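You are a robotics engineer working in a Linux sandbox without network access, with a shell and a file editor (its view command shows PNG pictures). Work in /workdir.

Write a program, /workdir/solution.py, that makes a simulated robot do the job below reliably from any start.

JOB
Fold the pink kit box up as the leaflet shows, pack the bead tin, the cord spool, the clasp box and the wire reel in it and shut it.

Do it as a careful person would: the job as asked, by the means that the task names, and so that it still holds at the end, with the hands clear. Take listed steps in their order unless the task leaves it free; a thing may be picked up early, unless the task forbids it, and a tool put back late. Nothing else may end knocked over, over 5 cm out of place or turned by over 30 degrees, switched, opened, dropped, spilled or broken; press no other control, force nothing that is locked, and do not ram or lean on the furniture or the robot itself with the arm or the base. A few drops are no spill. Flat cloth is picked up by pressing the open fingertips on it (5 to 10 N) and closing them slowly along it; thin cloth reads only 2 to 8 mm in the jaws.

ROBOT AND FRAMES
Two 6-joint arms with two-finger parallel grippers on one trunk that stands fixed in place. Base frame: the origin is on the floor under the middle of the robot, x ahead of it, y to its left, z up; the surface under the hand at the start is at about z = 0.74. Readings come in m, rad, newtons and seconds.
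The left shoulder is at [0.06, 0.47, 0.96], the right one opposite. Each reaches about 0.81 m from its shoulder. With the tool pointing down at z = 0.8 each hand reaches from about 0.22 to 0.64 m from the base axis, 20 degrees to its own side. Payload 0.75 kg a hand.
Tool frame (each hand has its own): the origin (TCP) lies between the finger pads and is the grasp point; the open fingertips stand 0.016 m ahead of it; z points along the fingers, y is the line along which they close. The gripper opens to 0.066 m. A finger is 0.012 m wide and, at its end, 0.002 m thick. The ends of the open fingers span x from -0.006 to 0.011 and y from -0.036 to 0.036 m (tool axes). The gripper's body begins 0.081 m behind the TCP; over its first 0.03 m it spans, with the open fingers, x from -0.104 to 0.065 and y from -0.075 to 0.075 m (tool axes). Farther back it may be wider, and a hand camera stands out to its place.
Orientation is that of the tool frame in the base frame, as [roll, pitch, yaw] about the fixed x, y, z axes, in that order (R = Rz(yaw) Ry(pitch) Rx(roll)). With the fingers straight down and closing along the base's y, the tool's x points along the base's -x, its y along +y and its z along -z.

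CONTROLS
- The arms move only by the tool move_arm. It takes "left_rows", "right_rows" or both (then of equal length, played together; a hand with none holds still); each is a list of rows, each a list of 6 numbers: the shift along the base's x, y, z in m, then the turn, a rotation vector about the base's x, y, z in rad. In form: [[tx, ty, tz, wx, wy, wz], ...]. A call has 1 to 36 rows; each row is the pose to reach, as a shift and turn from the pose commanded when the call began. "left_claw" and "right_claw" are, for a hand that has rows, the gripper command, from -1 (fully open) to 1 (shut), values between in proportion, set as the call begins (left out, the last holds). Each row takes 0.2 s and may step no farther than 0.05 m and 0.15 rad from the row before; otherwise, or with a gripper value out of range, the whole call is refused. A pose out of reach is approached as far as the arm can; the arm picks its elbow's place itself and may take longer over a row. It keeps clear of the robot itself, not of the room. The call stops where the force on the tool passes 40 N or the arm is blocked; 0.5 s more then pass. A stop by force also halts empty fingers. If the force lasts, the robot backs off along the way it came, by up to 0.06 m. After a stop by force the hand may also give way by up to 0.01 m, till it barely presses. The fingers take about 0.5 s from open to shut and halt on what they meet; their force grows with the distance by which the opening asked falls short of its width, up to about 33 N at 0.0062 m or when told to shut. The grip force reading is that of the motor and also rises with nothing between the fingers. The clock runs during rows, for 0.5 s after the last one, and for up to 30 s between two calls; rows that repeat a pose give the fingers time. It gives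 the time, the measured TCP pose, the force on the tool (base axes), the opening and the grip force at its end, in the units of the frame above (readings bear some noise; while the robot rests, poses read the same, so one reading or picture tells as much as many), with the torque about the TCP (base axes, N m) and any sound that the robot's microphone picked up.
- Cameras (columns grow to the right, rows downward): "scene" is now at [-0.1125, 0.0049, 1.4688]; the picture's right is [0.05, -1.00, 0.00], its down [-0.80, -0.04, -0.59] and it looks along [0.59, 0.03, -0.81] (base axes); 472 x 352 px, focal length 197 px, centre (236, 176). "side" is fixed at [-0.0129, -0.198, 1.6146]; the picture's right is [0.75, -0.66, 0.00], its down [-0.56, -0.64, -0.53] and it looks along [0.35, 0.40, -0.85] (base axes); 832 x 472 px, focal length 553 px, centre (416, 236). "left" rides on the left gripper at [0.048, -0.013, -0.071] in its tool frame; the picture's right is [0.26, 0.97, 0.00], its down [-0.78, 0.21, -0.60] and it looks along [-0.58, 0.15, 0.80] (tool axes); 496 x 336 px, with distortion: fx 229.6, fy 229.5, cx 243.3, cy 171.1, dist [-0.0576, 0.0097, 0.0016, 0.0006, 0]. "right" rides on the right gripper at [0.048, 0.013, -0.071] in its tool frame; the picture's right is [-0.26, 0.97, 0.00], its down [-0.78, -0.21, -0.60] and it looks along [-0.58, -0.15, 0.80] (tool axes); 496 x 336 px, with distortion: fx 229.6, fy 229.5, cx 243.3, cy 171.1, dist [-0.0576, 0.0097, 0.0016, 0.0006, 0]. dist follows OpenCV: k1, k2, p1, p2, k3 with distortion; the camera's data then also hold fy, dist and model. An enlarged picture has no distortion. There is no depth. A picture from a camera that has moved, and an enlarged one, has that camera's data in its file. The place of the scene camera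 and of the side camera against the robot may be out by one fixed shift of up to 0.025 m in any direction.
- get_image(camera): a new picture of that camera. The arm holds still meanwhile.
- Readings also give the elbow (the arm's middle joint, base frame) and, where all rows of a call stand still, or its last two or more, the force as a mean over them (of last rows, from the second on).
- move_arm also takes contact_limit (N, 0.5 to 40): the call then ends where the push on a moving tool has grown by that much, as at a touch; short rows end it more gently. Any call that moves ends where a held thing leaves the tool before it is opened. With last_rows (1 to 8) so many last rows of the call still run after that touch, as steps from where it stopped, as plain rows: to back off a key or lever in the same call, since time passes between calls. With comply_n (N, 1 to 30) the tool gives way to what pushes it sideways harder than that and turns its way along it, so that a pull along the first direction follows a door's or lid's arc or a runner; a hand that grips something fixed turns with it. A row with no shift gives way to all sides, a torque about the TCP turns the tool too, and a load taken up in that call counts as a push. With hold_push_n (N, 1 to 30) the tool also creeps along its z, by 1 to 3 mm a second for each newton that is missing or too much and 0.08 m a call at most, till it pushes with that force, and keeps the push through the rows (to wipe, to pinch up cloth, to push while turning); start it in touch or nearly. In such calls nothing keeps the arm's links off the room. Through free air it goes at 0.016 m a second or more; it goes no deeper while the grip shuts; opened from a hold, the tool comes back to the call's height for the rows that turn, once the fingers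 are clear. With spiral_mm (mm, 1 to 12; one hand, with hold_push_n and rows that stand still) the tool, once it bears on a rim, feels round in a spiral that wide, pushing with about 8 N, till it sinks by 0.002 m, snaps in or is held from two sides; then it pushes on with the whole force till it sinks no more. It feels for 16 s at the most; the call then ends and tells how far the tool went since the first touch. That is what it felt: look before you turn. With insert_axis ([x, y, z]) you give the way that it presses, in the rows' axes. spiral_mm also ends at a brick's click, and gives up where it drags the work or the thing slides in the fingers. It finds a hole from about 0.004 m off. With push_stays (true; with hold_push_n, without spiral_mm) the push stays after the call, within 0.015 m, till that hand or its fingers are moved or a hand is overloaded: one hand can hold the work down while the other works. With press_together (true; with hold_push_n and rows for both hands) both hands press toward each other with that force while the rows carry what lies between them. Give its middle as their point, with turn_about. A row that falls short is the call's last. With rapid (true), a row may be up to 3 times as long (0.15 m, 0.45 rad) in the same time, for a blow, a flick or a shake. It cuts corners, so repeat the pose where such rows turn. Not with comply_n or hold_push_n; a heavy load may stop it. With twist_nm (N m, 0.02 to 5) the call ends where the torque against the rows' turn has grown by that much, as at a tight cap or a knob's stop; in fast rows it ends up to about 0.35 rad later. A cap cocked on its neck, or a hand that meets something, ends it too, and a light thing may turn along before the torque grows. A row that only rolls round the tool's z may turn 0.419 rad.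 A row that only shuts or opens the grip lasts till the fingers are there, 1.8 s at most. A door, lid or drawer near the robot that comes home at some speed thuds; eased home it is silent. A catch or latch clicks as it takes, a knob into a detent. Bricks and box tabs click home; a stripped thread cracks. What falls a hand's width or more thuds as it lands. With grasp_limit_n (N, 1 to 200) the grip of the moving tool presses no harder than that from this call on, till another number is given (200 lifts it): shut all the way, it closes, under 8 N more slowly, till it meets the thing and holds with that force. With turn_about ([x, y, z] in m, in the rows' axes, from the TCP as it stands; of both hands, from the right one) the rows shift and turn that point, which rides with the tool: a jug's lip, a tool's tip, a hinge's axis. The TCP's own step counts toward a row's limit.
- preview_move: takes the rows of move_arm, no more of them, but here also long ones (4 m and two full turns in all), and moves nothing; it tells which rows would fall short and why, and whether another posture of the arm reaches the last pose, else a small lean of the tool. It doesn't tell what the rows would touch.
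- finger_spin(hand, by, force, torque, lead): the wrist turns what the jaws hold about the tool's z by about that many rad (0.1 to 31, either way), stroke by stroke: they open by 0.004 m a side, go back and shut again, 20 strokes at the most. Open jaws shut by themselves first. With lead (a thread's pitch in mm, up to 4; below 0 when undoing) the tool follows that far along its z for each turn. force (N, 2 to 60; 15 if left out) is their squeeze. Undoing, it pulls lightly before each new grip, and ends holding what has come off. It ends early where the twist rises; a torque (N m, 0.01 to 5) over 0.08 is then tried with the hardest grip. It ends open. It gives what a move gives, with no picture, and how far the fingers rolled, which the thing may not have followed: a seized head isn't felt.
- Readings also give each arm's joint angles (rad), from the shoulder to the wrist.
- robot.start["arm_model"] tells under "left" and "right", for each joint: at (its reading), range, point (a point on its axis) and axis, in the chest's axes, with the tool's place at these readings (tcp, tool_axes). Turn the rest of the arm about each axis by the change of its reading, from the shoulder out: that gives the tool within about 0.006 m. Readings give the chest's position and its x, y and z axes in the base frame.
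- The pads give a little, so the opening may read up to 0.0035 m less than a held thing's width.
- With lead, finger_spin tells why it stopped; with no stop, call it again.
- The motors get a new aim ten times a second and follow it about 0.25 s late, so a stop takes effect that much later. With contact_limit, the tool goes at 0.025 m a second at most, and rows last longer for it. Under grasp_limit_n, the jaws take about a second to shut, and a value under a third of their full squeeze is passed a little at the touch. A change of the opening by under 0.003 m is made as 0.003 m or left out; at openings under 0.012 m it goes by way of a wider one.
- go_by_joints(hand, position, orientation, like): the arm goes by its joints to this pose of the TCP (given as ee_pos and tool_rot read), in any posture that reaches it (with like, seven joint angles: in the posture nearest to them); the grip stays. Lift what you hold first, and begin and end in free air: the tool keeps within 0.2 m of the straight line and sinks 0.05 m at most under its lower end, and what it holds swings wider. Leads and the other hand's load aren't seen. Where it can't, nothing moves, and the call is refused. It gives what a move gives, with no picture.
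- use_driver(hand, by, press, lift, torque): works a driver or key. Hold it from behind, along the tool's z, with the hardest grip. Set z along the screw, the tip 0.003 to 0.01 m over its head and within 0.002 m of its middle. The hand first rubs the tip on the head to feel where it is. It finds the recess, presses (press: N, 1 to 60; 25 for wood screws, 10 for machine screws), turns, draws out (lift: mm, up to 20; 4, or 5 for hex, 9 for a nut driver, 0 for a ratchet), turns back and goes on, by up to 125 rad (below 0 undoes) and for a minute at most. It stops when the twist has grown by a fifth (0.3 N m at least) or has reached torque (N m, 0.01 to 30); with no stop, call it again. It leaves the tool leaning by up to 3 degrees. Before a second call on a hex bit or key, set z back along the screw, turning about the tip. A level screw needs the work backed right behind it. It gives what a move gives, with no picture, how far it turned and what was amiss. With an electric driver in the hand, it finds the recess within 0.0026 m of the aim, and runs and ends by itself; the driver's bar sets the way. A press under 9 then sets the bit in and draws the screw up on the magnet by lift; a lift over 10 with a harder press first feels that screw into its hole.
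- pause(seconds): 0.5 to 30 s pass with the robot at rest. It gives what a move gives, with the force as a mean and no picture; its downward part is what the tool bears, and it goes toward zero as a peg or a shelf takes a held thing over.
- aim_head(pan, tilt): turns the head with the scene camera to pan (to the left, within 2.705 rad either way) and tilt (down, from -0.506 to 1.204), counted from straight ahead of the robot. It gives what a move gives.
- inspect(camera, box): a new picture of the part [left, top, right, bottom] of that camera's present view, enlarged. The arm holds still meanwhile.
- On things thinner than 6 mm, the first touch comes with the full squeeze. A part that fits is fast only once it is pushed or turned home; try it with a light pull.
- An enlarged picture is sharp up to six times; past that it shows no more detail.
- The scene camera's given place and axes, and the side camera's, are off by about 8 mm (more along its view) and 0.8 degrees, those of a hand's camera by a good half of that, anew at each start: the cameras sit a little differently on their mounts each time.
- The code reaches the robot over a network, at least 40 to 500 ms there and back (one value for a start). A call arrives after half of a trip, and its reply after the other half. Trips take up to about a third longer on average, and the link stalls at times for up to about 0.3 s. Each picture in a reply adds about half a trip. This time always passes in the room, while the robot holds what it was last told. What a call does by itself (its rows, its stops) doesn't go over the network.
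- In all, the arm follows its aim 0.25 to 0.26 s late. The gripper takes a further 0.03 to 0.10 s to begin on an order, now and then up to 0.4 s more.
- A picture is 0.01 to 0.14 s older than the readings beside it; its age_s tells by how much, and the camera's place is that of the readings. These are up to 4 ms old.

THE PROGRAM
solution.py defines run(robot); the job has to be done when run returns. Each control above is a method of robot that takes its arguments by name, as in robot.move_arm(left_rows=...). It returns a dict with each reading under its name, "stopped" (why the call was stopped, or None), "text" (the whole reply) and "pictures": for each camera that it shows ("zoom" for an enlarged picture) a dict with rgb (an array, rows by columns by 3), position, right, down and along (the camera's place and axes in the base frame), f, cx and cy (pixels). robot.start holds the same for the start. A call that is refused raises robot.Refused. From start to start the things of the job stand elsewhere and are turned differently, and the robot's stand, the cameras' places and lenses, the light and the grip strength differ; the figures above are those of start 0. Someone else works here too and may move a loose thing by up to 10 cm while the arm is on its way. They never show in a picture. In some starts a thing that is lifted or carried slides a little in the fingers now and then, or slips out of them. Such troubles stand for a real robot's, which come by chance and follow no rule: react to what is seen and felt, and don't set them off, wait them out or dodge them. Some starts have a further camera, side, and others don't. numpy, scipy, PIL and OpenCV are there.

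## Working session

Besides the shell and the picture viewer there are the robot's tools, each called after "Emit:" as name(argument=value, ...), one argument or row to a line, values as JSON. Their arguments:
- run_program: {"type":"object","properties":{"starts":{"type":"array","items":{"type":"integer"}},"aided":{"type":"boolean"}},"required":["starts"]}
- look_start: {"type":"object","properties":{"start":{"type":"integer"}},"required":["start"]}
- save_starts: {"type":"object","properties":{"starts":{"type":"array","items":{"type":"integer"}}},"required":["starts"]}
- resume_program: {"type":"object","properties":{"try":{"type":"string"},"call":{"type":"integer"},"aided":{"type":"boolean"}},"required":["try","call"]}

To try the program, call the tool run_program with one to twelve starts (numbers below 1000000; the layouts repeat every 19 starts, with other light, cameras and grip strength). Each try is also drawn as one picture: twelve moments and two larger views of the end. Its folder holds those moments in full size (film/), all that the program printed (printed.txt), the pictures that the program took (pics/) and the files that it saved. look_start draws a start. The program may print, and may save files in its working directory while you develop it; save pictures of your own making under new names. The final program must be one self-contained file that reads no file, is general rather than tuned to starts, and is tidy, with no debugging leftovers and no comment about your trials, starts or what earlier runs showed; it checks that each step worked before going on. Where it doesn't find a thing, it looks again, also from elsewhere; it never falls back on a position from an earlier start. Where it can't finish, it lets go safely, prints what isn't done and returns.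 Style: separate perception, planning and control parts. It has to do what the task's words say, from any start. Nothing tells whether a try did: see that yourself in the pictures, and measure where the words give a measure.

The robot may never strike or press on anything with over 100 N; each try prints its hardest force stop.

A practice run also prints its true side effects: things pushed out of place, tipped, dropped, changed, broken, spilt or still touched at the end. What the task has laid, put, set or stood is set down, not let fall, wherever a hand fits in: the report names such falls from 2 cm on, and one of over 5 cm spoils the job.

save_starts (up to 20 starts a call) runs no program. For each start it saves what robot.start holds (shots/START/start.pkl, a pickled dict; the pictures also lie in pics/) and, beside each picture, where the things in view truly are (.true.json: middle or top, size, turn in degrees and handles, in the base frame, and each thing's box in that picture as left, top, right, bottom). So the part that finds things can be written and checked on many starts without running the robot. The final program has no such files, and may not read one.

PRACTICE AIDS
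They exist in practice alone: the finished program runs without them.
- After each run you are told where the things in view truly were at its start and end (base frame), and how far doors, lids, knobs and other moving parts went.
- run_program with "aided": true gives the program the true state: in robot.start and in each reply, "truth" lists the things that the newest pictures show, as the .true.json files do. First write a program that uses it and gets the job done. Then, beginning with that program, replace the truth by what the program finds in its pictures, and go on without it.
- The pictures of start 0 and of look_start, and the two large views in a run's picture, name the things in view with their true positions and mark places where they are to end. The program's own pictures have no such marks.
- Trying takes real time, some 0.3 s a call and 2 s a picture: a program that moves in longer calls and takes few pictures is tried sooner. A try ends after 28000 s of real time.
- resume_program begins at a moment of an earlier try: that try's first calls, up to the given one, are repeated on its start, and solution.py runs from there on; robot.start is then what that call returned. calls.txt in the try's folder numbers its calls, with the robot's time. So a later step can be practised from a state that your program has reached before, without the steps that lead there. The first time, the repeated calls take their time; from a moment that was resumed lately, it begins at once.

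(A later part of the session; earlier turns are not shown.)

```bash
cd /workdir; cat dev/src/65_look.py dev/src/70_job.py dev/src/75_fold.py
```

```text
# ======================================================================== keeping track of things


class Bench:
    """What is known of the things on the table, and how to look for them."""

    def __init__(self, body):
        self.body = body
        self.box = self.board = self.board_home = self.others = None
        self.goods = {}
        self.shots = {side: [] for side in SIDES}
        self.random = np.random.default_rng(0)

    def spot(self, x, y):
        """A point on the table that is given from the robot, as the cameras have it."""
        return np.array([x, y]) + np.mean([arm.model.error[3:5] for arm in self.body.arms.values()], axis=0)

    def box_at(self, x, y, yaw):
        """The box as it would lie at a place that is given from the robot, with its yaw in degrees."""
        return Box(*self.spot(x, y), yaw * DEG, self.box.angles)

    def expect(self, angles):
        """Takes angles in degrees as the guess for the next look."""
        self.box = self.box.folded({name: angle * DEG for name, angle in angles.items()})

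    def angle(self, *creases):
        """The sum of some creases' angles, in degrees."""
        return sum(self.box.angles[name] for name in creases) / DEG

    def blank_rim(self, box):
        flat = np.pad(OUTLINE, ((0, 0), (0, 1)))
        views = [self.body.look(box.on("floor", flat[half])) for half in (flat[:, 0] < 0.13, flat[:, 0] > 0.1)]
        return [np.vstack(rays) for rays in zip(*map(card_rim, views))]

    def see_blank(self):
        rough = find_blank(self.body.look())
        box = rough and place_blank(self.blank_rim(rough), self.body.scene, rough)
        require(box, "the flat box was not found")
        self.box = box

    def see_box(self, *creases):
        """Finds the box anew, and the angles of some creases, looking farther afield if need be."""
        box = self.box
        for margin in (0.03, 0.15, 0.03, 0.03):
            guess = box
            box, agreement = fit_box(self.body.look(np.vstack(box_solids(guess)), margin), guess, creases)
            if margin < 0.1 and agreement > 0.55 and box.distance(guess) < 0.025:
                self.box = box
                return
        raise Failed("the box was not found as it should be")

    def check_box(self):
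        """Makes sure that the box still lies where the hands are about to meet it."""
        before = self.box
        self.see_box()
        require(self.box.distance(before) < 0.008, "the box has moved")

    def see_ears(self, side):
        ears = [f"{side} {end} ear" for end in ("front", "back")]
        view = self.body.look([self.box.at(x, 70 * SIDES[side], 45) for x in (-100, 100)])
        self.box = self.box.folded({ear: ear_angle(view, self.box, ear) for ear in ears})

    def see_board(self):
        for guess in [self.board] * bool(self.board) + [None]:
            guess = guess or find_board(self.body.look(), self.box)
            board, agreement = fit_board(self.body.look(board_solid(guess), 0.04), guess, self.box)
            if agreement > 0.6 and np.linalg.norm(board.xy - guess.xy) < 0.035:
                self.board = board
                return
        raise Failed("the goods board was not found")

    def search(self):
        """Points with pictures round them: the board and the box, the table near them, then by the hand's camera."""
        likely = [self.board.xy, self.box.origin[:2]]
        for centre in likely + [self.spot(x, y) for y in (-0.3, -0.1, -0.5, 0.1) for x in (0.3, 0.47)]:
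            yield centre, self.body.look([np.append(centre, BOARD_TOP)], 0.125)
        for centre in likely:
            way = reaching(self.body.arms["right"].model, np.append(centre - [0.04, 0], TABLE + 0.14))
            if way:
                self.body.hover("right", way, OPEN)
                view = self.body.look_down("right")
                self.body.park("right", at=AWAY)
                yield centre, view

    def see_goods(self):
        self.goods = {}
        for centre, view in self.search():
            for name in GOODS:
                good = name not in self.goods and find_good(view, name, centre, 0.14, BOARD_TOP)
                if good:
                    self.goods[name] = settled(view, good, self.board, self.box)
            if len(self.goods) == len(GOODS):
                return
        raise Failed("not found: the " + ", the ".join(name for name in GOODS if name not in self.goods))

    def see_good_below(self, name):
        view, before = self.body.look_down("right"), self.goods[name]
        good = find_good(view, name, before.xy, 0.06, before.foot)
        require(good and np.linalg.norm(good.xy - before.xy) < 0.012, f"the {name} has moved")
        self.goods[name] = good


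# ======================================================================== the job: making room

# Places as the robot has them: of the goods board while it is out of the way, and of the box, with its yaw in degrees.
BOARD_ASIDE = (0.40, -0.39)
TRAY_PLACE, FLAP_PLACE = (0.38, 0.0, 0), (0.315, 0.0, -8)
WING_PLACES = {"right": (0.315, 0.0, 0), "left": (0.325, -0.09, 15)}
PACKING_PLACE, SHUTTING_PLACE = (0.35, -0.03, 0), (0.34, 0.03, 90)


def get_bearings(bench):
    """Finds the flat box and, by its known shape, the true pose of the scene camera; then what else is there."""
    body = bench.body
    for side in SIDES:
        body.unwind(side)
    for pan, tilt in ((0.0, 0.95), (0.15, 1.05), (-0.15, 0.85)):
        body.aim_head(pan, tilt)
        box = find_blank(body.scene)
        sighting = box and sight_blank(bench.blank_rim(box), body.scene.axes, body.scene.position, box)
        if sighting and sighting.good:
            break
    else:
        raise Failed("the flat box was not found")
    body.scene.axes, body.scene.position = box.axes @ sighting.axes, box.origin + box.axes @ sighting.position
    bench.box, bench.board = box, None
    bench.see_board()
    bench.others = other_things(body.scene, box, bench.board)


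def calibrate(bench, side, count):
    """Measures an arm's errors with its own camera over the flat box."""
    body, model = bench.body, bench.body.arms[side].model
    box, shots = bench.box, []
    for way in survey_poses(model, box, bench.others, count, bench.random):
        body.go(side, way, way, gap=OPEN)
        view = body.survey(side)
        shots.append(Shot(view, card_rim(view), box))
    body.park(side, at=AWAY)
    bench.see_blank()
    require(box.distance(bench.box) < 2 * MM, "the box has moved")
    bench.shots[side] += shots
    require(shots and calibrate_arm(model, body.mount(side), bench.shots[side]) >= count - 1,
            "too few pictures agree")


def slide_board(bench, goal, tolerance):
    """Pushes the goods board by its edge with the right hand's open fingers, just clear of the table."""
    body, arm = bench.body, bench.body.arms["right"]
    for _ in range(6):
        bench.see_board()
        board = bench.board
        if (np.abs(goal - board.xy) < tolerance).all():
            return
        start, end = board_push(arm.model, board, goal)
        body.hover("right", start, OPEN)
        bench.see_board()
        require(np.linalg.norm(bench.board.xy - board.xy) < 0.008, "the goods board has moved")
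        bench.board_home = bench.board_home or board
        body.press({"right": start}, 5)
        lift = (np.clip(arm.pose.tip[2] - TABLE, -3 * MM, 3 * MM) + 5 * MM) * EZ
        body.go("right", arm.pose, shifted(start, lift + 0.004 * EZ), shifted(start, lift), step=0.004)
        body.go("right", shifted(end, lift), shifted(end, lift + 0.008 * unit(start.tip - end.tip)), step=0.009)
        body.park("right", at=AWAY)
        bench.board = board._replace(xy=board.xy + (end.tip - start.tip)[:2])
    raise Failed("the goods board did not slide")


def push_board_aside(bench):
    slide_board(bench, bench.spot(*BOARD_ASIDE), (0.05, 0.025))


def drag_blank(bench, goal):
    """Slides the flat box under both hands, or under the nearer one where the other does not reach."""
    body, box = bench.body, bench.box
    starts, ends = ({side: reaching(body.arms[side].model, place.at(30, 110 * sign, 3), least=10)
                     for side, sign in SIDES.items()} for place in (box, goal))
    if not all(starts.values()) or bench.angle("left side", "right side") > 10:
        side = "left" if box.y > goal.y else "right"
        starts, ends = ({side: reaching(body.arms[side].model, place.at(0, 0, 3))} for place in (box, goal))
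        require(starts[side], "the box is out of reach")
    for side, way in starts.items():
        body.hover(side, way, SHUT)
    bench.check_box()
    bench.box = goal
    body.drag(starts, ends, 11)


def centre_tray(bench, tolerance=0.025):
    """Brings the open box to where both hands reach all of its tray."""
    for _ in range(6):
        goal = bench.box_at(*TRAY_PLACE)
        if bench.box.distance(goal) < tolerance:
            return
        standing = [side for side in SIDES if bench.angle(side + " side") > 60]
        if standing:
            side = max(standing, key=lambda side: SIDES[side] * (bench.box.y - goal.y))
            set_down(bench.body, side, lift_by_side(bench, side, -42, 12 * MM))
        else:
            drag_blank(bench, goal)
        bench.body.park(at=AWAY)
        bench.see_box()
    raise Failed("the box did not slide")


def centre_blank(bench):
    bench.see_blank()
    centre_tray(bench, 0.02)
    bench.see_blank()


# ======================================================================== the job: folding
# Folded card springs back to a little over half of its angle, so most creases are pushed far past square.

BLADE_GAP, BLADE_TILT = 56 * MM, 50
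BLADE_SPINS = {"left": 0, "right": 180}
KEPT = 0.58
TRAY = {"front wall": 89.5, "wall top": 80, "inner wall": 99, "left side": 89, "right side": 89,
        "left front ear": 90, "right front ear": 90}


def lift_by_ear(bench, side):
    """Pinches a front ear of the flat box by its edges and raises it; gives the pose in which to let go."""
    body = bench.body
    way = Way(bench.box.at(-127.5, 109.7 * SIDES[side], 0), lean(bench.box))
    body.hover(side, way, 42 * MM)
    bench.check_box()
    aim = body.line_up(side, shifted(way, 0.006 * EZ))
    body.go(side, shifted(aim, -0.007 * EZ), step=0.002)
    require(28 * MM < body.grip(side, SHUT, 10) < 39 * MM, "the ear was missed")
    body.go(side, shifted(way, 0.034 * EZ), step=0.005)
    return shifted(way, 0.010 * EZ)


def lift_by_side(bench, side, x, rise):
    """Takes a standing side wall by its faces and raises the box's front; gives the pose in which to let go."""
    body, box, sign = bench.body, bench.box, SIDES[side]

    def grip(box):
        return Way(box.on(side + " side", MM * np.array([x, 110 * sign, 0])),
                   lean(box, 90 - bench.angle(side + " side"), -90 * sign))

    def lifted(box, share):
        rolled = swung(grip(box), box.at(x, 86.5 * sign, 0), -sign * 3 * DEG * box.axes[:, 0])
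        return swung(rolled, box.at(290, 0, 0), share * rise / ((290 - x) * MM) * box.axes[:, 1])
    above = shifted(grip(box), -0.035 * grip(box).rotation[:, 2])
    body.hover(side, above, 24 * MM)
    bench.check_box()
    body.go(side, above, grip(box), step=0.012)
    require(body.grip(side, SHUT, 20) > MM, "the side wall was missed")
    bench.box = bench.box_at(*TRAY_PLACE)
    body.go(side, lifted(box, 0.2), lifted(bench.box, 1), step=0.005)
    return lifted(bench.box, 0.25)


def take_box(bench, side, way):
    """Grips the tray's double front wall."""
    bench.body.hover(side, way, 24 * MM)
    bench.check_box()
    bench.body.go(side, way, step=0.012)
    require(5 * MM < bench.body.grip(side, SHUT, 25) < 14 * MM, "the front wall was missed")


def lift_by_front(bench, side, place):
    """Brings the tray to a place and raises the lid off the table; gives the pose in which to let go."""
    grip = 10 * SIDES[side], 90 * SIDES[side]
    take_box(bench, side, front_grip(bench.box, *grip))
    box = bench.box = bench.box_at(*place)
    way = front_grip(box, *grip)
    raised = swung(shifted(way, 0.010 * EZ), box.at(-73, 0, 10), -4 * DEG * box.axes[:, 1])
    bench.body.go(side, shifted(bench.body.arms[side].target, 0.006 * EZ), raised, step=0.008)
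    return swung(way, box.at(-73, 0, 0), -2 * DEG * box.axes[:, 1])


def set_down(body, side, release):
    body.go(side, release, step=0.006)
    body.grip(side, max(body.arms[side].gap + 7 * MM, 20 * MM))
    body.go(side, shifted(release, -0.04 * release.rotation[:, 2]), step=0.012)


def hold_down(bench, side, x, y, hand, gap=SHUT, force=20):
    """Leans on a spot of the box, with the hand's lean as lean takes it."""
    bench.body.hover(side, Way(bench.box.at(x, y, 3), lean(bench.box, *hand)), gap)
    before = bench.box
    bench.see_box()
    require(np.linalg.norm(bench.box.at(x, y, 0) - before.at(x, y, 0)) < 0.02, "the box has moved")
    bench.body.press({side: Way(bench.box.at(x, y, 3), lean(bench.box, *hand))}, force)


def get_under(bench, side, panel, keys, lift, hold):
    """Slides a fingertip under a panel; the other hand raises the box for that if need be, and then holds it down.

    Gives the stroke, and the angle on it at which the fingertip is.
    """
    body, helper = bench.body, OTHER[side]
    start = max(0, bench.box.angles[panel] - 25 * DEG)
    release = None if start else lift()
    stroke = Stroke(bench.box, panel, keys, BLADE_GAP)
    under = shifted(stroke.way(start), 5 * MM * EZ)
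    before = shifted(under, 0.03 * SIDES[side] * bench.box.axes[:, 1])
    body.hover(side, before, BLADE_GAP)
    body.go(side, shifted(before, 0.012 * EZ))
    require(start or body.arms[helper].gap > MM, "the box slipped")
    body.go(side, before, under, step=0.006)
    if release:
        set_down(body, helper, release)
        bench.expect({panel: 7 * MM / stroke.radius / DEG})
    hold_down(bench, helper, *hold)
    bench.see_box(panel)
    stroke = Stroke(bench.box, panel, keys, BLADE_GAP)
    require(np.linalg.norm((stroke.way(start).tip - under.tip)[:2]) < 0.02, "the box has moved")
    return stroke, start + 6 * MM / stroke.radius


def crease(bench, side, stroke, start, angle, most):
    """Pushes a panel round to an angle with up to most newtons, lets the crease set and backs off."""
    body, arm = bench.body, bench.body.arms[side]
    end, push = stroke.angle_for(angle), stroke.spring * angle
    bench.expect({stroke.name: KEPT * angle / DEG})
    body.follow({side: stroke.arc(start, end, push)})
    for _ in range(7):
        lack = angle - stroke.pushed(arm.pose)
        if lack < 2 * DEG or push >= most:
            break
        q, aim = arm.drive(stroke.way(end, 1))
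        give = stroke.way(end, 1).force @ arm.model.tip_jacobian(q) @ aim
        push = min(push + min(lack * stroke.radius / give, 6), most)
        body.follow({side: [stroke.way(end, push)]})
    body.wait(5)
    body.follow({side: [arm.target._replace(force=arm.target.force * share) for share in (0.6, 0.3)]
                 + stroke.arc(end, stroke.angle_for(0.45 * angle) - 5 * DEG)})


def raise_wall(bench, wall, keys, lift, hold, angle):
    """Folds the front or back wall up by the panel beyond it, which stays in line with it."""
    body = bench.body
    stroke, start = get_under(bench, "right", wall, keys, lift, hold)
    bench.expect({wall: angle / 2 / DEG})
    body.follow({"right": stroke.arc(start, angle, 2)})
    body.wait(4)
    body.follow({"right": stroke.arc(angle, 42 * DEG)})
    body.go("right", shifted(body.arms["right"].target, -0.07 * bench.box.axes[:, 1]), PARK["right"])
    body.unpress("left")
    body.park("left")


def stands(bench, panel, least):
    bench.see_box(panel)
    return bench.angle(panel) > least


def fold_side(bench, side):
    body, helper, sign = bench.body, OTHER[side], SIDES[side]
    centre_tray(bench)
    if bench.angle(helper + " side") < 30:
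        lift = partial(lift_by_ear, bench, helper)
    else:
        lift = partial(lift_by_side, bench, helper, -52, 44 * MM)
    keys = [(angle, -5, y * sign, BLADE_TILT, -90 * sign, BLADE_SPINS[side]) for angle, y in ((55, 120), (70, 125.5))]
    crease(bench, side, *get_under(bench, side, side + " side", keys, lift, (0, -5 * sign, (30, 90 * sign))),
           147 * DEG, 26)
    bench.expect({f"{side} {end} ear": -14 for end in ("front", "back")})
    body.go(side, body.raised(side, 0.09))
    body.unpress(helper)
    body.park()


def open_ears(bench, side):
    """Looks at a standing side's ears; gives those that are not folded in."""
    bench.see_box(side + " side")
    bench.see_ears(side)
    return [ear for ear in (side + " back ear", side + " front ear") if bench.angle(ear) < 65]


def fold_ears(bench, side):
    body, helper, sign = bench.body, OTHER[side], SIDES[side]
    centre_tray(bench)
    ears = open_ears(bench, side)
    hold_down(bench, helper, 0, -22 * sign, (30, 90 * sign))
    for ear in ears:
        bench.see_box(side + " side")
        yielding = bench.box.folded({side + " side": bench.box.angles[side + " side"] - 11 * DEG})
        keys = [(0, 111, 20, -125)] if "back" in ear else [(10, -111, 14, -70), (75, -111, 23, -25)]
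        stroke = Stroke(yielding, ear, [(angle, x, 110 * sign, tilt, toward * sign) for angle, x, tilt, toward in keys])
        start = stroke.angle_for(yielding.angles[ear]) - 3 * DEG
        body.hover(side, stroke.way(start), SHUT)
        body.go(side, stroke.way(start), step=0.012)
        crease(bench, side, stroke, start, 138 * DEG, 6)
        body.go(side, body.raised(side))
    body.unpress(helper)
    body.park()


def raise_front(bench):
    centre_tray(bench)
    keys = [(angle, -156, -66, BLADE_TILT, toward, toward + 90) for angle, toward in ((0, 115), (23, 92))]
    raise_wall(bench, "front wall", keys, partial(lift_by_side, bench, "left", -42, 28 * MM),
               (14, 18, (30, -130), SHUT, 24), 88 * DEG)


def roll_front(bench):
    """Rolls the inner wall over the ears, pinches it to the front wall and rocks it till its tabs click."""
    body, arm = bench.body, bench.body.arms["right"]
    require(bench.angle("wall top") < 30, "the rolled front wall has sprung back")
    centre_tray(bench, 0.04)
    hold_down(bench, "left", 14, 12, (30, -130), SHUT, 24)
    bench.see_box("front wall")
    box, start, gap = bench.box, bench.angle("front wall"), 43 * MM
    before = shifted(roll_way(box, start, 0, SHUT), -0.008 * box.axes[:, 0])
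    body.hover("right", before, SHUT, 0.115)
    body.go("right", before, step=0.012)
    body.follow({"right": [roll_way(box, wall, 0, SHUT) for wall in np.linspace(start, 78, 8)]})
    body.go("right", roll_way(box, 78, 0, gap), step=0.008, gap=gap)
    bench.expect(TRAY)
    body.follow({"right": [roll_way(box, min(angle, 91), max(angle - 91, 0), gap) for angle in range(81, 212, 5)]})
    for roll, gap in ((140, 33 * MM), (160, 23 * MM)):
        body.go("right", roll_way(box, 91, roll, gap), step=0.004, gap=gap)
    body.go("right", Way(box.at(-63, -30, 14), arm.target.rotation), step=0.003)
    body.heard = ""
    body.grip("right", SHUT)
    for most in (9, 9, 12, 12, 15):
        body.go("right", *(Way(box.at(-67.5, -30, 15), lean(box, most * share / 3, 0, 270))
                           for share in (1, 2, 3, 3, 2, 1, 0, -1.3, 0)))
        if body.heard.count("click") >= 2:
            break
    body.grip("right", 24 * MM)
    body.park("right")
    body.unpress("left")
    body.park("left")


def fold_on_lid(bench, side, panel, keys, angle, spot, place):
    body, helper, sign = bench.body, OTHER[side], SIDES[side]
    toward = 90 * sign - 2 * place[2] * (panel == "lid flap")
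    crease(bench, side, *get_under(bench, side, panel, keys, partial(lift_by_front, bench, helper, place),
                                   (*spot, (30, toward, toward + 180), 50 * MM)), angle, 20)
    body.go(side, shifted(body.arms[side].target, 0.035 * sign * bench.box.axes[:, 1]), step=0.012)
    body.go(side, body.raised(side, 0.09))
    body.unpress(helper)
    body.park()


def fold_flap(bench):
    """The flap is left well short of square, so that its spring holds the shut lid."""
    keys = [(angle, 280, -54, BLADE_TILT, toward, toward + 90) for angle, toward in ((10, 84), (45, 94))]
    fold_on_lid(bench, "right", "lid flap", keys, 103 * DEG, (168, 0), FLAP_PLACE)


def fold_wing(bench, side):
    sign = SIDES[side]
    keys = [(angle, 197, y * sign, BLADE_TILT, -90 * sign, BLADE_SPINS[side]) for angle, y in ((55, 108), (70, 113.5))]
    fold_on_lid(bench, side, side + " lid wing", keys, 150 * DEG, (178, -12 * sign), WING_PLACES[side])


def raise_back(bench):
    """Turns the lid up like a page, so that the back wall folds up with it."""
    keys = [(angle, 160, -69, BLADE_TILT, 90, spin) for angle, spin in ((10, 180), (85, 265))]
    raise_wall(bench, "back wall", keys, partial(lift_by_front, bench, "left", PACKING_PLACE),
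               (-8, 5, (20, -90, 90), 50 * MM), 90 * DEG)
```

```bash
cd /workdir; cat dev/src/80_pack.py dev/src/85_shut.py dev/src/90_run.py; cat dev/devkit.py dev/x0.py dev/x.py dev/off.py dev/data.py
```

```text
# ======================================================================== the job: packing

CARRY_HEIGHT = 0.062


def pick(bench, name):
    """Takes a good with the right hand, after a last look from above it; gives its width in the jaws."""
    body, arm = bench.body, bench.body.arms["right"]
    way, width = plan_grasp(arm.model, name, bench.goods, bench.board, bench.box)
    body.hover("right", way, OPEN, CARRY_HEIGHT)
    before = bench.goods[name]
    bench.see_good_below(name)
    way = shifted(way, np.append(bench.goods[name].xy - before.xy, 0))
    body.go("right", shifted(way, 0.024 * EZ), step=0.012, gap=width + GRASP_ROOM)
    body.go("right", shifted(way, (way.tip - arm.pose.tip) * [1, 1, 0]), step=0.005)
    require(-5 * MM < body.grip("right", SHUT, 16) - width < 3 * MM, f"the {name} was missed")
    return width


def put(bench, name, width, slot):
    """Carries the held good over the wall and sets it down in a slot."""
    body, arm = bench.body, bench.body.arms["right"]
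    lifted = body.raised("right", CARRY_HEIGHT)
    body.go("right", lifted, step=0.012, carrying=True)
    for _ in range(3):
        way = Way(bench.box.at(*slot, 5), lean(bench.box))
        body.go("right", way._replace(tip=np.append(way.tip[:2], lifted.tip[2])), step=0.025, carrying=True)
        require(arm.gap > width - 7 * MM, f"the {name} slipped")
        bench.see_box()
        if np.linalg.norm(bench.box.at(*slot, 5) - way.tip) < 2 * MM:
            break
    way = shifted(way, (way.tip - arm.pose.tip) * [1, 1, 0])
    body.go("right", shifted(way, 0.012 * EZ), step=0.01, carrying=True)
    body.go("right", way, step=0.003)
    body.grip("right", width + 9 * MM)
    body.go("right", body.raised("right"), step=0.012)


def unpacked(bench):
    """Looks for the goods; gives those that do not stand in a slot of the box, the nearest to one first."""
    bench.body.park("right", at=AWAY)
    bench.see_box()
    bench.see_goods()
    nearest = {name: row.min() for name, row in slot_distances(bench.box, bench.goods).items()}
    return sorted((name for name in GOODS if nearest[name] > 0.012), key=nearest.get)


def pack(bench):
    bench.see_board()
    for _ in range(2 * len(GOODS)):
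        names = unpacked(bench)
        if not names:
            return
        distances = slot_distances(bench.box, bench.goods)
        room = np.min([row for other, row in distances.items() if other != names[0]], axis=0)
        put(bench, names[0], pick(bench, names[0]), SLOTS[np.minimum(room, 0.048).argmax()])
    raise Failed("the goods do not stay in their places")


# ======================================================================== the job: shutting


def turn_box(bench):
    """Slides the box round by its front wall until that faces the right hand, which keeps hold."""
    body, arm, start, end = bench.body, bench.body.arms["right"], bench.box, bench.box_at(*SHUTTING_PLACE)
    take_box(bench, "right", front_grip(start, 0, 90, 32))
    places = np.linspace([start.x, start.y, start.yaw], [end.x, end.y, end.yaw], 18)
    for leg in np.split(places, 3):
        bench.box = Box(*leg[3], start.angles)
        body.follow({"right": [shifted(front_grip(Box(*place), 0, 90, 32), 2 * MM * EZ) for place in leg]})
        require(arm.gap > 5 * MM, "the box slipped")
    hold = arm.gripped_at = front_grip(end, 0, 90, 32)
    body.go("right", hold, hold._replace(force=-6 * EZ))
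    bench.box = end
    bench.see_box("back wall", "lid flap")
    require(abs(bench.box.local(arm.pose.tip)[0] - end.local(hold.tip)[0]) < 5, "the box slipped")


def swing_lid(bench):
    """The left hand brings the lid over until its wings are in, while the right one keeps the box from sliding."""
    body, box = bench.body, bench.box
    bent, start = bench.angle("lid"), bench.angle("back wall", "lid") - 2

    def swing(totals, push):
        return [swing_way(box, min(total - bent, 90), max(bent, total - 90), push * (total >= 90)) for total in totals]
    scoop = swing(np.linspace(start, max(start, 110), 22), 3)
    beyond = shifted(scoop[0], 0.04 * box.axes[:, 0])
    body.hover("left", beyond, OPEN, 0.19)
    body.go("left", beyond, scoop[0], step=0.015)
    bench.expect({"back wall": KEPT * 90, "lid": KEPT * 60})
    body.follow({"left": scoop})
    body.go("right", front_grip(box, 0, 90, 32))
    body.go("right", fence_way(box, 0), gap=FENCE_GAP, grasp_limit_n=200)
    body.follow({"right": [fence_way(box, tilt) for tilt in range(6, 61, 6)]})
    body.follow({"left": swing(range(112, 149, 4), 3.5)})
    body.go("right", fence_way(box, 60, -115, 38), step=0.008)
    body.follow({"left": swing(range(150, 159, 2), 4)})
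    bench.expect({"back wall": 90, "lid": 67})
    bench.see_box("lid", "lid flap")
    require(bench.angle("lid") > 58, "the lid is stuck")


def tuck_flap(bench):
    """The right hand takes the lid over, bends the flap against the left one as a backstop and guides it in."""
    body, box, left, right = bench.body, bench.box, bench.body.arms["left"], bench.body.arms["right"]
    ahead = box.axes[:, 0]
    over, on = (tuck_way(box, bench.angle("lid"), bench.angle("lid flap"), off=off) for off in (16, -2))
    body.go("right", shifted(over, -0.03 * ahead), over, step=0.012)
    body.go("right", on, step=0.004)
    stop = Way(box.at(78, 0, 36), lean(box, 35, 180, 0))
    body.go("left", body.raised("left", 0.09), step=0.005)
    body.go("left", Way(box.at(90, 0, 75), stop.rotation), shifted(stop, 0.009 * ahead), step=0.012)
    body.go("left", stop, step=0.004)
    body.follow({"left": [stop._replace(force=-push * ahead) for push in (1.5, 3, 4.5)],
                 "right": [tuck_way(box, 65, flap, push) for flap, push in ((78, 1.5), (93, 3), (106, 4.5))]})
    lack = (right.target.tip - right.pose.tip + left.pose.tip - left.target.tip) @ ahead
    push = np.clip(4.5 + 0.5 * lack / MM, 2, 9)
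    body.follow({"left": [stop._replace(force=-push * ahead)],
                 "right": [tuck_way(box, lid, 106, push) for lid in range(65, 78, 2)]})
    require(right.pose.tip[2] - right.target.tip[2] < 0.011, "the flap did not go in")
    tucked = right.target
    upper = tucked.tip + tucked.rotation[:, 1] * FENCE_GAP / 2
    body.follow({"left": [stop._replace(force=-push * share * ahead) for share in (0.66, 0.33, 0)],
                 "right": [swung(tucked._replace(force=tucked.force * max(0, 1 - angle / 18)), upper,
                                 angle * DEG * box.axes[:, 1]) for angle in np.linspace(6, 45, 7)]})
    body.go("left", shifted(stop, 0.03 * ahead))
    body.park("left")
    bench.expect({"back wall": 87, "lid": 80, "lid flap": 90})
    bench.see_box("lid")


def press_lid(bench):
    """One finger presses the lid down until the other rests on the front wall."""
    body = bench.body
    if body.arms["right"].target.tip[2] > TABLE + 0.1:
        body.hover("right", lid_press_way(bench.box), FENCE_GAP, 0.1)
        bench.check_box()
    body.go("right", shifted(lid_press_way(bench.box), 0.01 * EZ), step=0.004)
    body.press({"right": lid_press_way(bench.box)}, 12)
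    body.wait(6)
    body.unpress("right")
    body.park("right", at=AWAY)
    bench.expect({"lid": 93})


def shut_lid(bench):
    if bench.angle("back wall", "lid") < 165:
        require(bench.angle("back wall", "lid") < 118, "the lid is stuck")
        turn_box(bench)
        swing_lid(bench)
        tuck_flap(bench)
    press_lid(bench)


def is_shut(bench):
    bench.see_box("back wall", "lid", "lid flap")
    return bench.angle("back wall") > 80 and bench.angle("back wall", "lid") > 176


def return_board(bench):
    """Pushes the shut box to the left, off the place where the goods board lay, and the board back there."""
    body = bench.body
    if not bench.board_home:
        return
    bench.see_box()
    box = bench.box
    shift = bench.board_home.xy[1] + 0.2 - box.y
    if shift > 0.01:
        touch = easier(body.arms["right"].model, Way(box.at(-78, 0, 22), lean(box, 30, 0)))
        before = shifted(touch, -0.012 * box.axes[:, 0])
        body.hover("right", before, OPEN)
        bench.check_box()
        bench.box = Box(box.x, box.y + shift, box.yaw, box.angles)
        body.go("right", before, shifted(touch, shift * EY), shifted(before, shift * EY), step=0.009)
        body.park("right", at=AWAY)
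        bench.see_box()
        require(bench.box.y > box.y + shift - 0.015, "the box did not slide")
    slide_board(bench, bench.board_home.xy, 0.02)


# ======================================================================== the job: its steps in order

# A step without a check of its own is done when its act comes to its end.
Step = namedtuple("Step", "what act check tries", defaults=(None, 4))


def steps(bench):
    def folding(what, act, panel, least, *arguments):
        return Step(what, partial(act, bench, *arguments), partial(stands, bench, panel, least))

    def measuring(count):
        return [Step(f"measure the {side} arm", partial(calibrate, bench, side, count)) for side in SIDES]
    return [Step("find the box and the goods board", partial(get_bearings, bench)),
            *measuring(5),
            Step("push the goods board aside", partial(push_board_aside, bench)),
            Step("bring the flat box to the middle", partial(centre_blank, bench)),
            *measuring(8),
            *(folding(f"fold the {side} side up", fold_side, side + " side", 78, side) for side in ("right", "left")),
            *(Step(f"fold the {side} ears in", partial(fold_ears, bench, side),
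                   lambda side=side: not open_ears(bench, side)) for side in SIDES),
            folding("fold the front wall up", raise_front, "front wall", 30),
            folding("roll the inner wall over and lock it", roll_front, "front wall", 80),
            folding("fold the lid's flap up", fold_flap, "lid flap", 22),
            *(folding(f"fold the lid's {side} wing up", fold_wing, side + " lid wing", 82, side)
              for side in ("left", "right")),
            folding("fold the back wall up", raise_back, "back wall", 28),
            Step("pack the " + ", the ".join(GOODS), partial(pack, bench), tries=8),
            Step("shut the lid", partial(shut_lid, bench), partial(is_shut, bench)),
            Step("put the goods board back", partial(return_board, bench)),
            Step("leave the lid shut", lambda: is_shut(bench) or shut_lid(bench), partial(is_shut, bench), 2)]


def carry_out(body, step):
    """Tries a step until it has worked; after trouble the hands let go and get out of the camera's way."""
    def attempt(action):
        try:
            return True, action()
        except (Failed, body.robot.Refused) as trouble:
            print(f"Trouble trying to {step.what}: {trouble}")
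            body.let_go()
            return False, None
    for _ in range(step.tries):
        ended, _ = attempt(step.act)
        if attempt(step.check)[1] if step.check else ended:
            return True
    return False


def run(robot):
    body = Body(robot)
    job = steps(Bench(body))
    for number, step in enumerate(job):
        if not carry_out(body, step):
            print("Not done: " + "; ".join(left.what for left in job[number:]))
            return
    print("The box is folded, packed and shut.")
import pickle,base64,zlib,traceback,time
np.set_printoptions(precision=1,suppress=True,linewidth=170)
_F=open('out.txt','w')
def log(*a): print(*a,file=_F,flush=True)
class Spy:
    def __init__(s,r,n=0): s.r=r;s.n=n;s.start=r.start;s.Refused=r.Refused;s.truth={};s.t=0
    def __getattr__(s,k):
        f=getattr(s.r,k)
        def g(**kw):
            s.n+=1;r=f(**kw);s.t=r.get('t',s.t)
            if k in('inspect','get_image'): s.truth={t['name'].replace('pink kit box ',''):t for t in r.get('truth',[])}
            else:
                for l in r['text'].split('\n'):
                    if not l.startswith(('t:','left_','right_','chest','head','left joints','right joints','stops so far')): log('   >>',s.n,l)
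            return r
        return g
    def state(s):
        b=s.truth.get('pink kit box',{})
        return f"[{s.n} t{s.t:.0f}] "+' '.join(f"{''.join(w[0] for w in k.split())}={v['now']:.0f}" for k,v in sorted(s.truth.items()) if 'now' in v and abs(v['now'])>0.9)+f" {b.get('centre')} {b.get('yaw',-90)+90} tilt {b.get('tilt')}"
def _plain(o):
    if type(o).__module__ in('builtins','numpy') or isinstance(o,np.generic):
        if isinstance(o,dict): return {k:_plain(v) for k,v in o.items()}
        if type(o) in(list,tuple): return type(o)(_plain(v) for v in o)
        return o
    if isinstance(o,Spy): return {'__spy__':o.n}
    if isinstance(o,tuple): return {'__nt__':type(o).__name__,'v':[_plain(v) for v in o]}
    return {'__cls__':type(o).__name__,'id':id(o),'d':_plain(o.__dict__)}
def _build(o,spy,memo):
    if isinstance(o,dict):
        if '__spy__' in o: spy.n=o['__spy__'];return spy
        if '__nt__' in o: return globals()[o['__nt__']](*[_build(v,spy,memo) for v in o['v']])
        if '__cls__' in o:
            if o['id'] not in memo:
                x=memo[o['id']]=object.__new__(globals()[o['__cls__']]);x.__dict__.update(_build(o['d'],spy,memo))
            return memo[o['id']]
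        return {k:_build(v,spy,memo) for k,v in o.items()}
    if type(o) in(list,tuple): return type(o)(_build(v,spy,memo) for v in o)
    return o
def checkpoint(name,obj,spy):
    pickle.dump(_plain(obj),open(f'ck_{name}.pkl','wb'));log('CHECKPOINT',name,'call',spy.n)
def restore(spy): return _build(pickle.loads(zlib.decompress(base64.b64decode(STATE))),spy,{})
def run(robot):
    try: main(Spy(robot))
    except Exception: log(traceback.format_exc());print('EXC')
def snap(bench,tag,side=False,c=(0,0),h=(140,150)):
    body,box=bench.body,bench.box
    v=body.look([box.at(c[0]+x*h[0],c[1]+y*h[1],z) for x in(-1,1) for y in(-1,1) for z in(0,90)])
    log(tag,body.robot.state(),*[(s[0],box.local(a.pose.tip),a.force@box.axes,round(a.gap/MM,1)) for s,a in body.arms.items() if a.pose.tip[2]<0.9])
    if side:
        sv=View(SIDEPIC(body));p=sv.project(np.array([box.at(c[0]+x*h[0],c[1]+y*h[1],z) for x in(-1,1) for y in(-1,1) for z in(0,50)]))
        body.robot.inspect(camera='side',box=np.clip([p.min(0),p.max(0)],0,sv.rgb.shape[1::-1]).astype(int).ravel().tolist())
    return v
_SP=[]
def SIDEPIC(body):
    if not _SP: _SP.append(body.robot.get_image(camera='side')['pictures']['side'])
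    return _SP[0]
def micro(body,side,p,r=0.02):
    m=body.mount(side);s=(np.asarray(p)-m[1])@m[0];u=s[:2]/s[2]*229.6+[243.3,171.1];h=r/s[2]*229.6
    body.robot.inspect(camera=side,box=np.clip([u-[h*1.47,h],u+[h*1.47,h]],0,[496,336]).astype(int).ravel().tolist())
# ---- clearance logger
from scipy.spatial import ConvexHull
def _piece(secs):
    v=np.array([[x,y,-b] for b,x0,x1,y0,y1 in secs for x in(x0,x1) for y in(y0,y1)],float)*MM
    pts=np.vstack([a+(c-a)*np.linspace(0,1,7)[:,None] for a,c in itertools.combinations(v,2)])
    return ConvexHull(v).equations,np.unique(pts.round(4),axis=0)
_HP={};DECK=[0]
def hand_pieces(gap,side):
    k=(round(gap/MM),side)
    if k not in _HP:
        g=k[0]/2;c=-13*SIDES[side];P={}
        for s in(1,-1): P['finger%d'%s]=_piece([(0,-5.5,5.5,s*g,s*(g+1.8)),(54,-25,17,s*(g+5.7),s*(g+26.5)),(93,-28,20,s*(g+5),s*(g+26.5))])
        P['rail']=_piece([(93,-25,19,-75,75),(120,-25,19,-75,75)]);P['body']=_piece([(120,-32,28,-45,45),(240,-32,28,-35,35)])
        P['d405']=_piece([(105,-116,-53,-25,25),(170,-116,-30,-25,25)]);P['cube']=_piece([(80,37,62,c-13,c+13),(100,37,62,c-13,c+13)])
        _HP[k]=P
    return _HP[k]
def clearances(ways,gaps):
    out=[];W={s:{n:ways[s].tip+p[1]@ways[s].rotation.T for n,p in hand_pieces(gaps[s],s).items()} for s in SIDES}
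    for s in SIDES:
        for n,p in W[s].items():
            out.append((np.maximum(p[:,0]-0.17-DECK[0],p[:,2]-0.83).min(),s+' '+n+' deck'))
            if not n.startswith('finger'): out.append((p[:,2].min()-TABLE,s+' '+n+' table'))
        if np.linalg.norm(ways['left'].tip-ways['right'].tip)<0.3:
            o=OTHER[s]
            for m,p in W[o].items():
                l=(p-ways[s].tip)@ways[s].rotation
                for n,(eq,_) in hand_pieces(gaps[s],s).items(): out.append(((l@eq[:,:3].T+eq[:,3]).max(1).min(),f'{s} {n} {o} {m}'))
    return min(out)
_follow=Body.follow
VERBOSE=False
def follow(self,paths,gaps=None,**o):
    g={s:(gaps or {}).get(s) if (gaps or {}).get(s) is not None else a.gap for s,a in self.arms.items()}
    n=max(map(len,paths.values()));worst=(1,'')
    for k in sorted(set(list(range(0,n,3))+[n-1])):
        w={s:paths[s][min(k,len(paths[s])-1)] if s in paths else a.pose for s,a in self.arms.items()}
        worst=min(worst,clearances(w,g))
    if worst[0]<0.003: log('   !! clearance',round(worst[0]/MM),worst[1],'call',self.robot.n+1)
    assert worst[0]>-0.02,worst
    for s,p in paths.items():
        bad=[q for q in(self.arms[s].model.solve(*w[:2]) for w in p) if not comfortable(q)]
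        if bad: log('   !! uneasy',s,np.round(bad[len(bad)//2],2).tolist(),len(bad),'of',len(p),'call',self.robot.n+1)
    _follow(self,paths,gaps,**o)
    if VERBOSE: log('     .',self.robot.n,*[f"{s[0]} e{(self.arms[s].pose.tip-self.arms[s].target.tip)/MM} f{self.arms[s].force}" for s in paths])
Body.follow=follow
_see_blank=Bench.see_blank
def see_blank(self):
    _see_blank(self);log('blank',round(self.box.x/MM,1),round(self.box.y/MM,1),round(self.box.yaw/DEG,1),self.body.robot.state())
Bench.see_blank=see_blank
_cal=calibrate_arm
def calibrate_arm(model,mount,shots):
    t=time.process_time();n=_cal(model,mount,shots);log('cal',model.side,n,len(shots),model.error/ERROR_SPREAD,round(time.process_time()-t));return n
def true_pose(T):
    """true box origin and yaw, from the creases' pivots"""
    A=[PANELS[k].pivot[:2] for k in T if k in PANELS and PANELS[k].parent=='floor'];B=[T[k]['pivot'][:2] for k in T if k in PANELS and PANELS[k].parent=='floor']
    A,B=np.array(A),np.array(B);a,b=A-A.mean(0),B-B.mean(0);yaw=np.arctan2((a[:,0]*b[:,1]-a[:,1]*b[:,0]).sum(),(a*b).sum())
    return Box(*(B.mean(0)-turn(EZ*yaw)[:2,:2]@A.mean(0)),yaw)
def mine(bench,p):
    t,m=bench.gauge;DECK[0]=m.x-t.x;return m.at(*t.local(np.array(p,float)))
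def record(self,kind,view,**more):
    r=self.body.robot
    d=dict(kind=kind,view=view.__dict__,truth=r.truth,gauge=_plain(getattr(self,'gauge',None)),box=_plain(self.box),hands={s:(tuple(a.pose[:2]),a.gap) for s,a in self.arms.items()})
    pickle.dump(d|more,open(f'seen_{r.n:03d}_{kind}.pkl','wb'))
def cube(xy,r): return [[xy[0]+x*r,xy[1]+y*r,TABLE] for x in(-1,1) for y in(-1,1)]
def see_board(self):
    record(self,'wide',self.body.look());t=self.body.robot.truth.get('goods board')
    c=t['centre'] if t else self.board.xy if self.board else (0.4,-0.2)
    record(self,'board',self.body.look(cube(c,0.13)));t=self.body.robot.truth['goods board']
    self.board=Place(mine(self,t['centre'])[:2],t['yaw']*DEG);log('board',t['centre'],t['yaw'])
def see_goods(self):
    record(self,'wide',self.body.look());T=dict(self.body.robot.truth)
    for c in(self.board.xy,self.box.origin):
        record(self,'goods',self.body.look(cube(c,0.13)));T|=self.body.robot.truth
    self.goods={n:Place(mine(self,T[n]['centre'])[:2],T[n]['yaw']*DEG,T[n]['foot_top_z'][0]) for n in GOODS}
    log('goods',*[(self.box.local(np.append(g.xy,g.foot)).round(),round(g.yaw/DEG),T[n]['tilt']) for n,g in self.goods.items()])
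def see_good_below(self,n):
    v=self.body.hand_view('right');a=self.arms['right'];v.axes,v.position=a.model.camera_pose(a.q,self.body.mount('right'))
    record(self,'below',v,name=n);t=self.body.robot.truth[n]
    self.goods[n]=Place(mine(self,t['centre'])[:2],t['yaw']*DEG,t['foot_top_z'][0])
def save(name,bench):
    s=bench.shots;bench.shots={k:[] for k in SIDES};checkpoint(name,bench,bench.body.robot);bench.shots=s
def see_box(self,*creases):
    box=self.box;r=self.body.robot
    pts=np.array([box.on(n,c) for n,p in PANELS.items() for c in p.corners])
    v=self.body.look(np.vstack([pts+d for d in([.025,.025,.03],[-.025,-.025,0],[.025,-.025,.03])]));T=dict(r.truth)
    for n in creases:
        if n not in T: self.body.look(cube(box.on(n,PANELS[n].corners.mean(0)),0.05));T|=r.truth
        if n not in T: log('   (unseen)',n)
    r.truth=T
    t=true_pose(T);g,m=self.gauge
    self.box=Box(*mine(self,t.origin)[:2],t.yaw-g.yaw+m.yaw,box.angles|{k:v['now']*DEG for k,v in T.items() if 'now' in v})
    log('box',r.state())
    record(self,'box',v,prior=_plain(box),creases=creases)
for f in(see_board,see_goods,see_good_below,see_box):
    if not hasattr(Bench,f.__name__): setattr(Bench,f.__name__,f)
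def note(self,name,a):
    whole=self.box.angles['wall top']>1 and self.box.yaw<1
    if name!='lifted' and name not in GOODS: snap(self,f'{name} {a/DEG:.0f}',c=(60,0) if whole else (0,0),h=(200,130) if whole else (140,150))
Bench.note=note
def main(robot):
    bench=Bench(robot)
    A=lambda n:bench.box.angles[n]/DEG
    get_bearings(bench);bench.body.look();bench.gauge=(true_pose(robot.truth),bench.box)
    calibrate(bench,5)
    bench.see_board();bench.board_home=bench.board
    slide_board(bench,bench.spot(*BOARD_ASIDE),0.03)
    centre_blank(bench)
    calibrate(bench,8)
    bench.body.look();bench.gauge=(true_pose(robot.truth),bench.box)
    log('spot',bench.spot(0,0)/MM,'true',(mine(bench,[0.385,0,0.74])[:2]-[0.385,0])/MM)
    bench.park();save('ready',bench)
    for s in('right','left'):
        fold_side(bench,s);assert A(s+' side')>72
    save('sides',bench)
    for s in('left','right'):
        fold_ears(bench,s);assert min(A(s+' back ear'),A(s+' front ear'))>62
    save('ears',bench)
    raise_front(bench);save('front',bench)
    roll_front(bench);save('tray',bench);assert A('wall top')+A('inner wall')>170
    fold_flap(bench)
    for s in("right","left"): fold_wing(bench,s)
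    save('wings',bench)
    raise_back(bench);save("back",bench)
    bench.body.go("right",AWAY["right"]);bench.see_goods()
    for _ in range(6):
        if unpacked(bench): pack(bench)
    save("packed",bench)
    turn_box(bench);save("turned",bench)
    swing_lid(bench);save("ajar",bench);assert A('lid')>58
    tuck_flap(bench);press_lid(bench);save("shut",bench)
    clear_board_place(bench)
    bench.body.go("right",AWAY["right"])
    slide_board(bench,bench.board_home.xy,0.015)
    bench.see_box("lid")
import glob,json,pickle,sys,os
from PIL import Image
exec(''.join(open(f).read() for f in sorted(glob.glob('/workdir/dev/src/*.py'))))
np.set_printoptions(precision=2,suppress=True,linewidth=170)
def load(f):
    d=json.load(open(f[:-4]+'.json'));d['rgb']=np.array(Image.open(f).convert('RGB'));
    g=os.path.dirname(f)+'/000_'+f[:-4].split('_')[-1].replace('zoom','scene')+'.png'
    return View(d,gains(g))
def gains(g): return colour_gains({'rgb':np.array(Image.open(g).convert('RGB'))})
exec(open('/workdir/dev/off.py').read())
def _b(o):
    if isinstance(o,dict):
        if '__cls__' in o: d=o['d'];return Box(d['x'],d['y'],d['yaw'],d['angles'])
        if '__nt__' in o: return globals()[o['__nt__']](*[_b(v) for v in o['v']])
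        return {k:_b(v) for k,v in o.items()}
    if type(o) in(list,tuple): return type(o)(_b(v) for v in o)
    return o
def mkview(d):
    v=object.__new__(View);v.__dict__.update(d);return v
def rec(f):
    d=pickle.load(open(f,'rb'));d['view']=v=mkview(d['view'])
    if v.rgb.dtype==np.uint8: v.rgb=v.rgb.astype(np.float32)*gains(os.path.dirname(f)+'/pics/000_%s.png'%('right' if d['kind']=='below' else 'scene'))
    for k in('gauge','box','prior'):
        if k in d: d[k]=_b(d[k])
    d['f']=f.split('/')[-2][:3]+'s'+f.split('/')[-2].split('start')[1]+'/'+f.split('seen_')[1][:3];return d
def recs(kind,runs='*'): return [rec(f) for f in sorted(glob.glob(f'/workdir/runs/{runs}/seen_*_{kind}.pkl'))]
def mine(d,p):
    t,m=d['gauge'];return m.at(*t.local(np.array(p,float)))
def sheet(ims,cols,w=380,labels=None,out='/workdir/dev/m.png',h=None):
    h=h or max(int(i.shape[0]*w/i.shape[1]) for i in ims);rows=-(-len(ims)//cols);S=np.zeros((rows*h,cols*w,3),np.uint8)
    for k,i in enumerate(ims):
        if i.ndim==2: i=np.dstack([i]*3)
        s=min(w/i.shape[1],h/i.shape[0]);i=cv2.resize(np.ascontiguousarray(i.astype(np.uint8)),None,fx=s,fy=s,interpolation=cv2.INTER_AREA)[:h,:w]
        if labels: cv2.putText(i,str(labels[k]),(2,11),0,0.38,(255,255,0),1)
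        S[k//cols*h:k//cols*h+i.shape[0],k%cols*w:k%cols*w+i.shape[1]]=i
    Image.fromarray(S).save(out)
STARTS=list(range(19))+list(range(100,140))
def truth(s):
    d={}
    for f in glob.glob(f'/workdir/shots/{s}/pics/*.true.json'):
        T=json.load(open(f));T=T if isinstance(T,list) else T.get('things',T)
        d|={t['name']:t for t in T}
    return d
def shot(s,c='scene'): return load(f'/workdir/shots/{s}/pics/000_{c}.png')
def overlay(v,b,k=3):
    im=cv2.resize(np.clip(v.rgb,0,255).astype(np.uint8),None,fx=k,fy=k,interpolation=cv2.INTER_CUBIC)
    for n,s in SLABS.items(): cv2.polylines(im,[cv2.convexHull(np.int32(np.round(v.project(b.on(n,s))*k-.5)))],True,(0,0,255),1)
    return im
```

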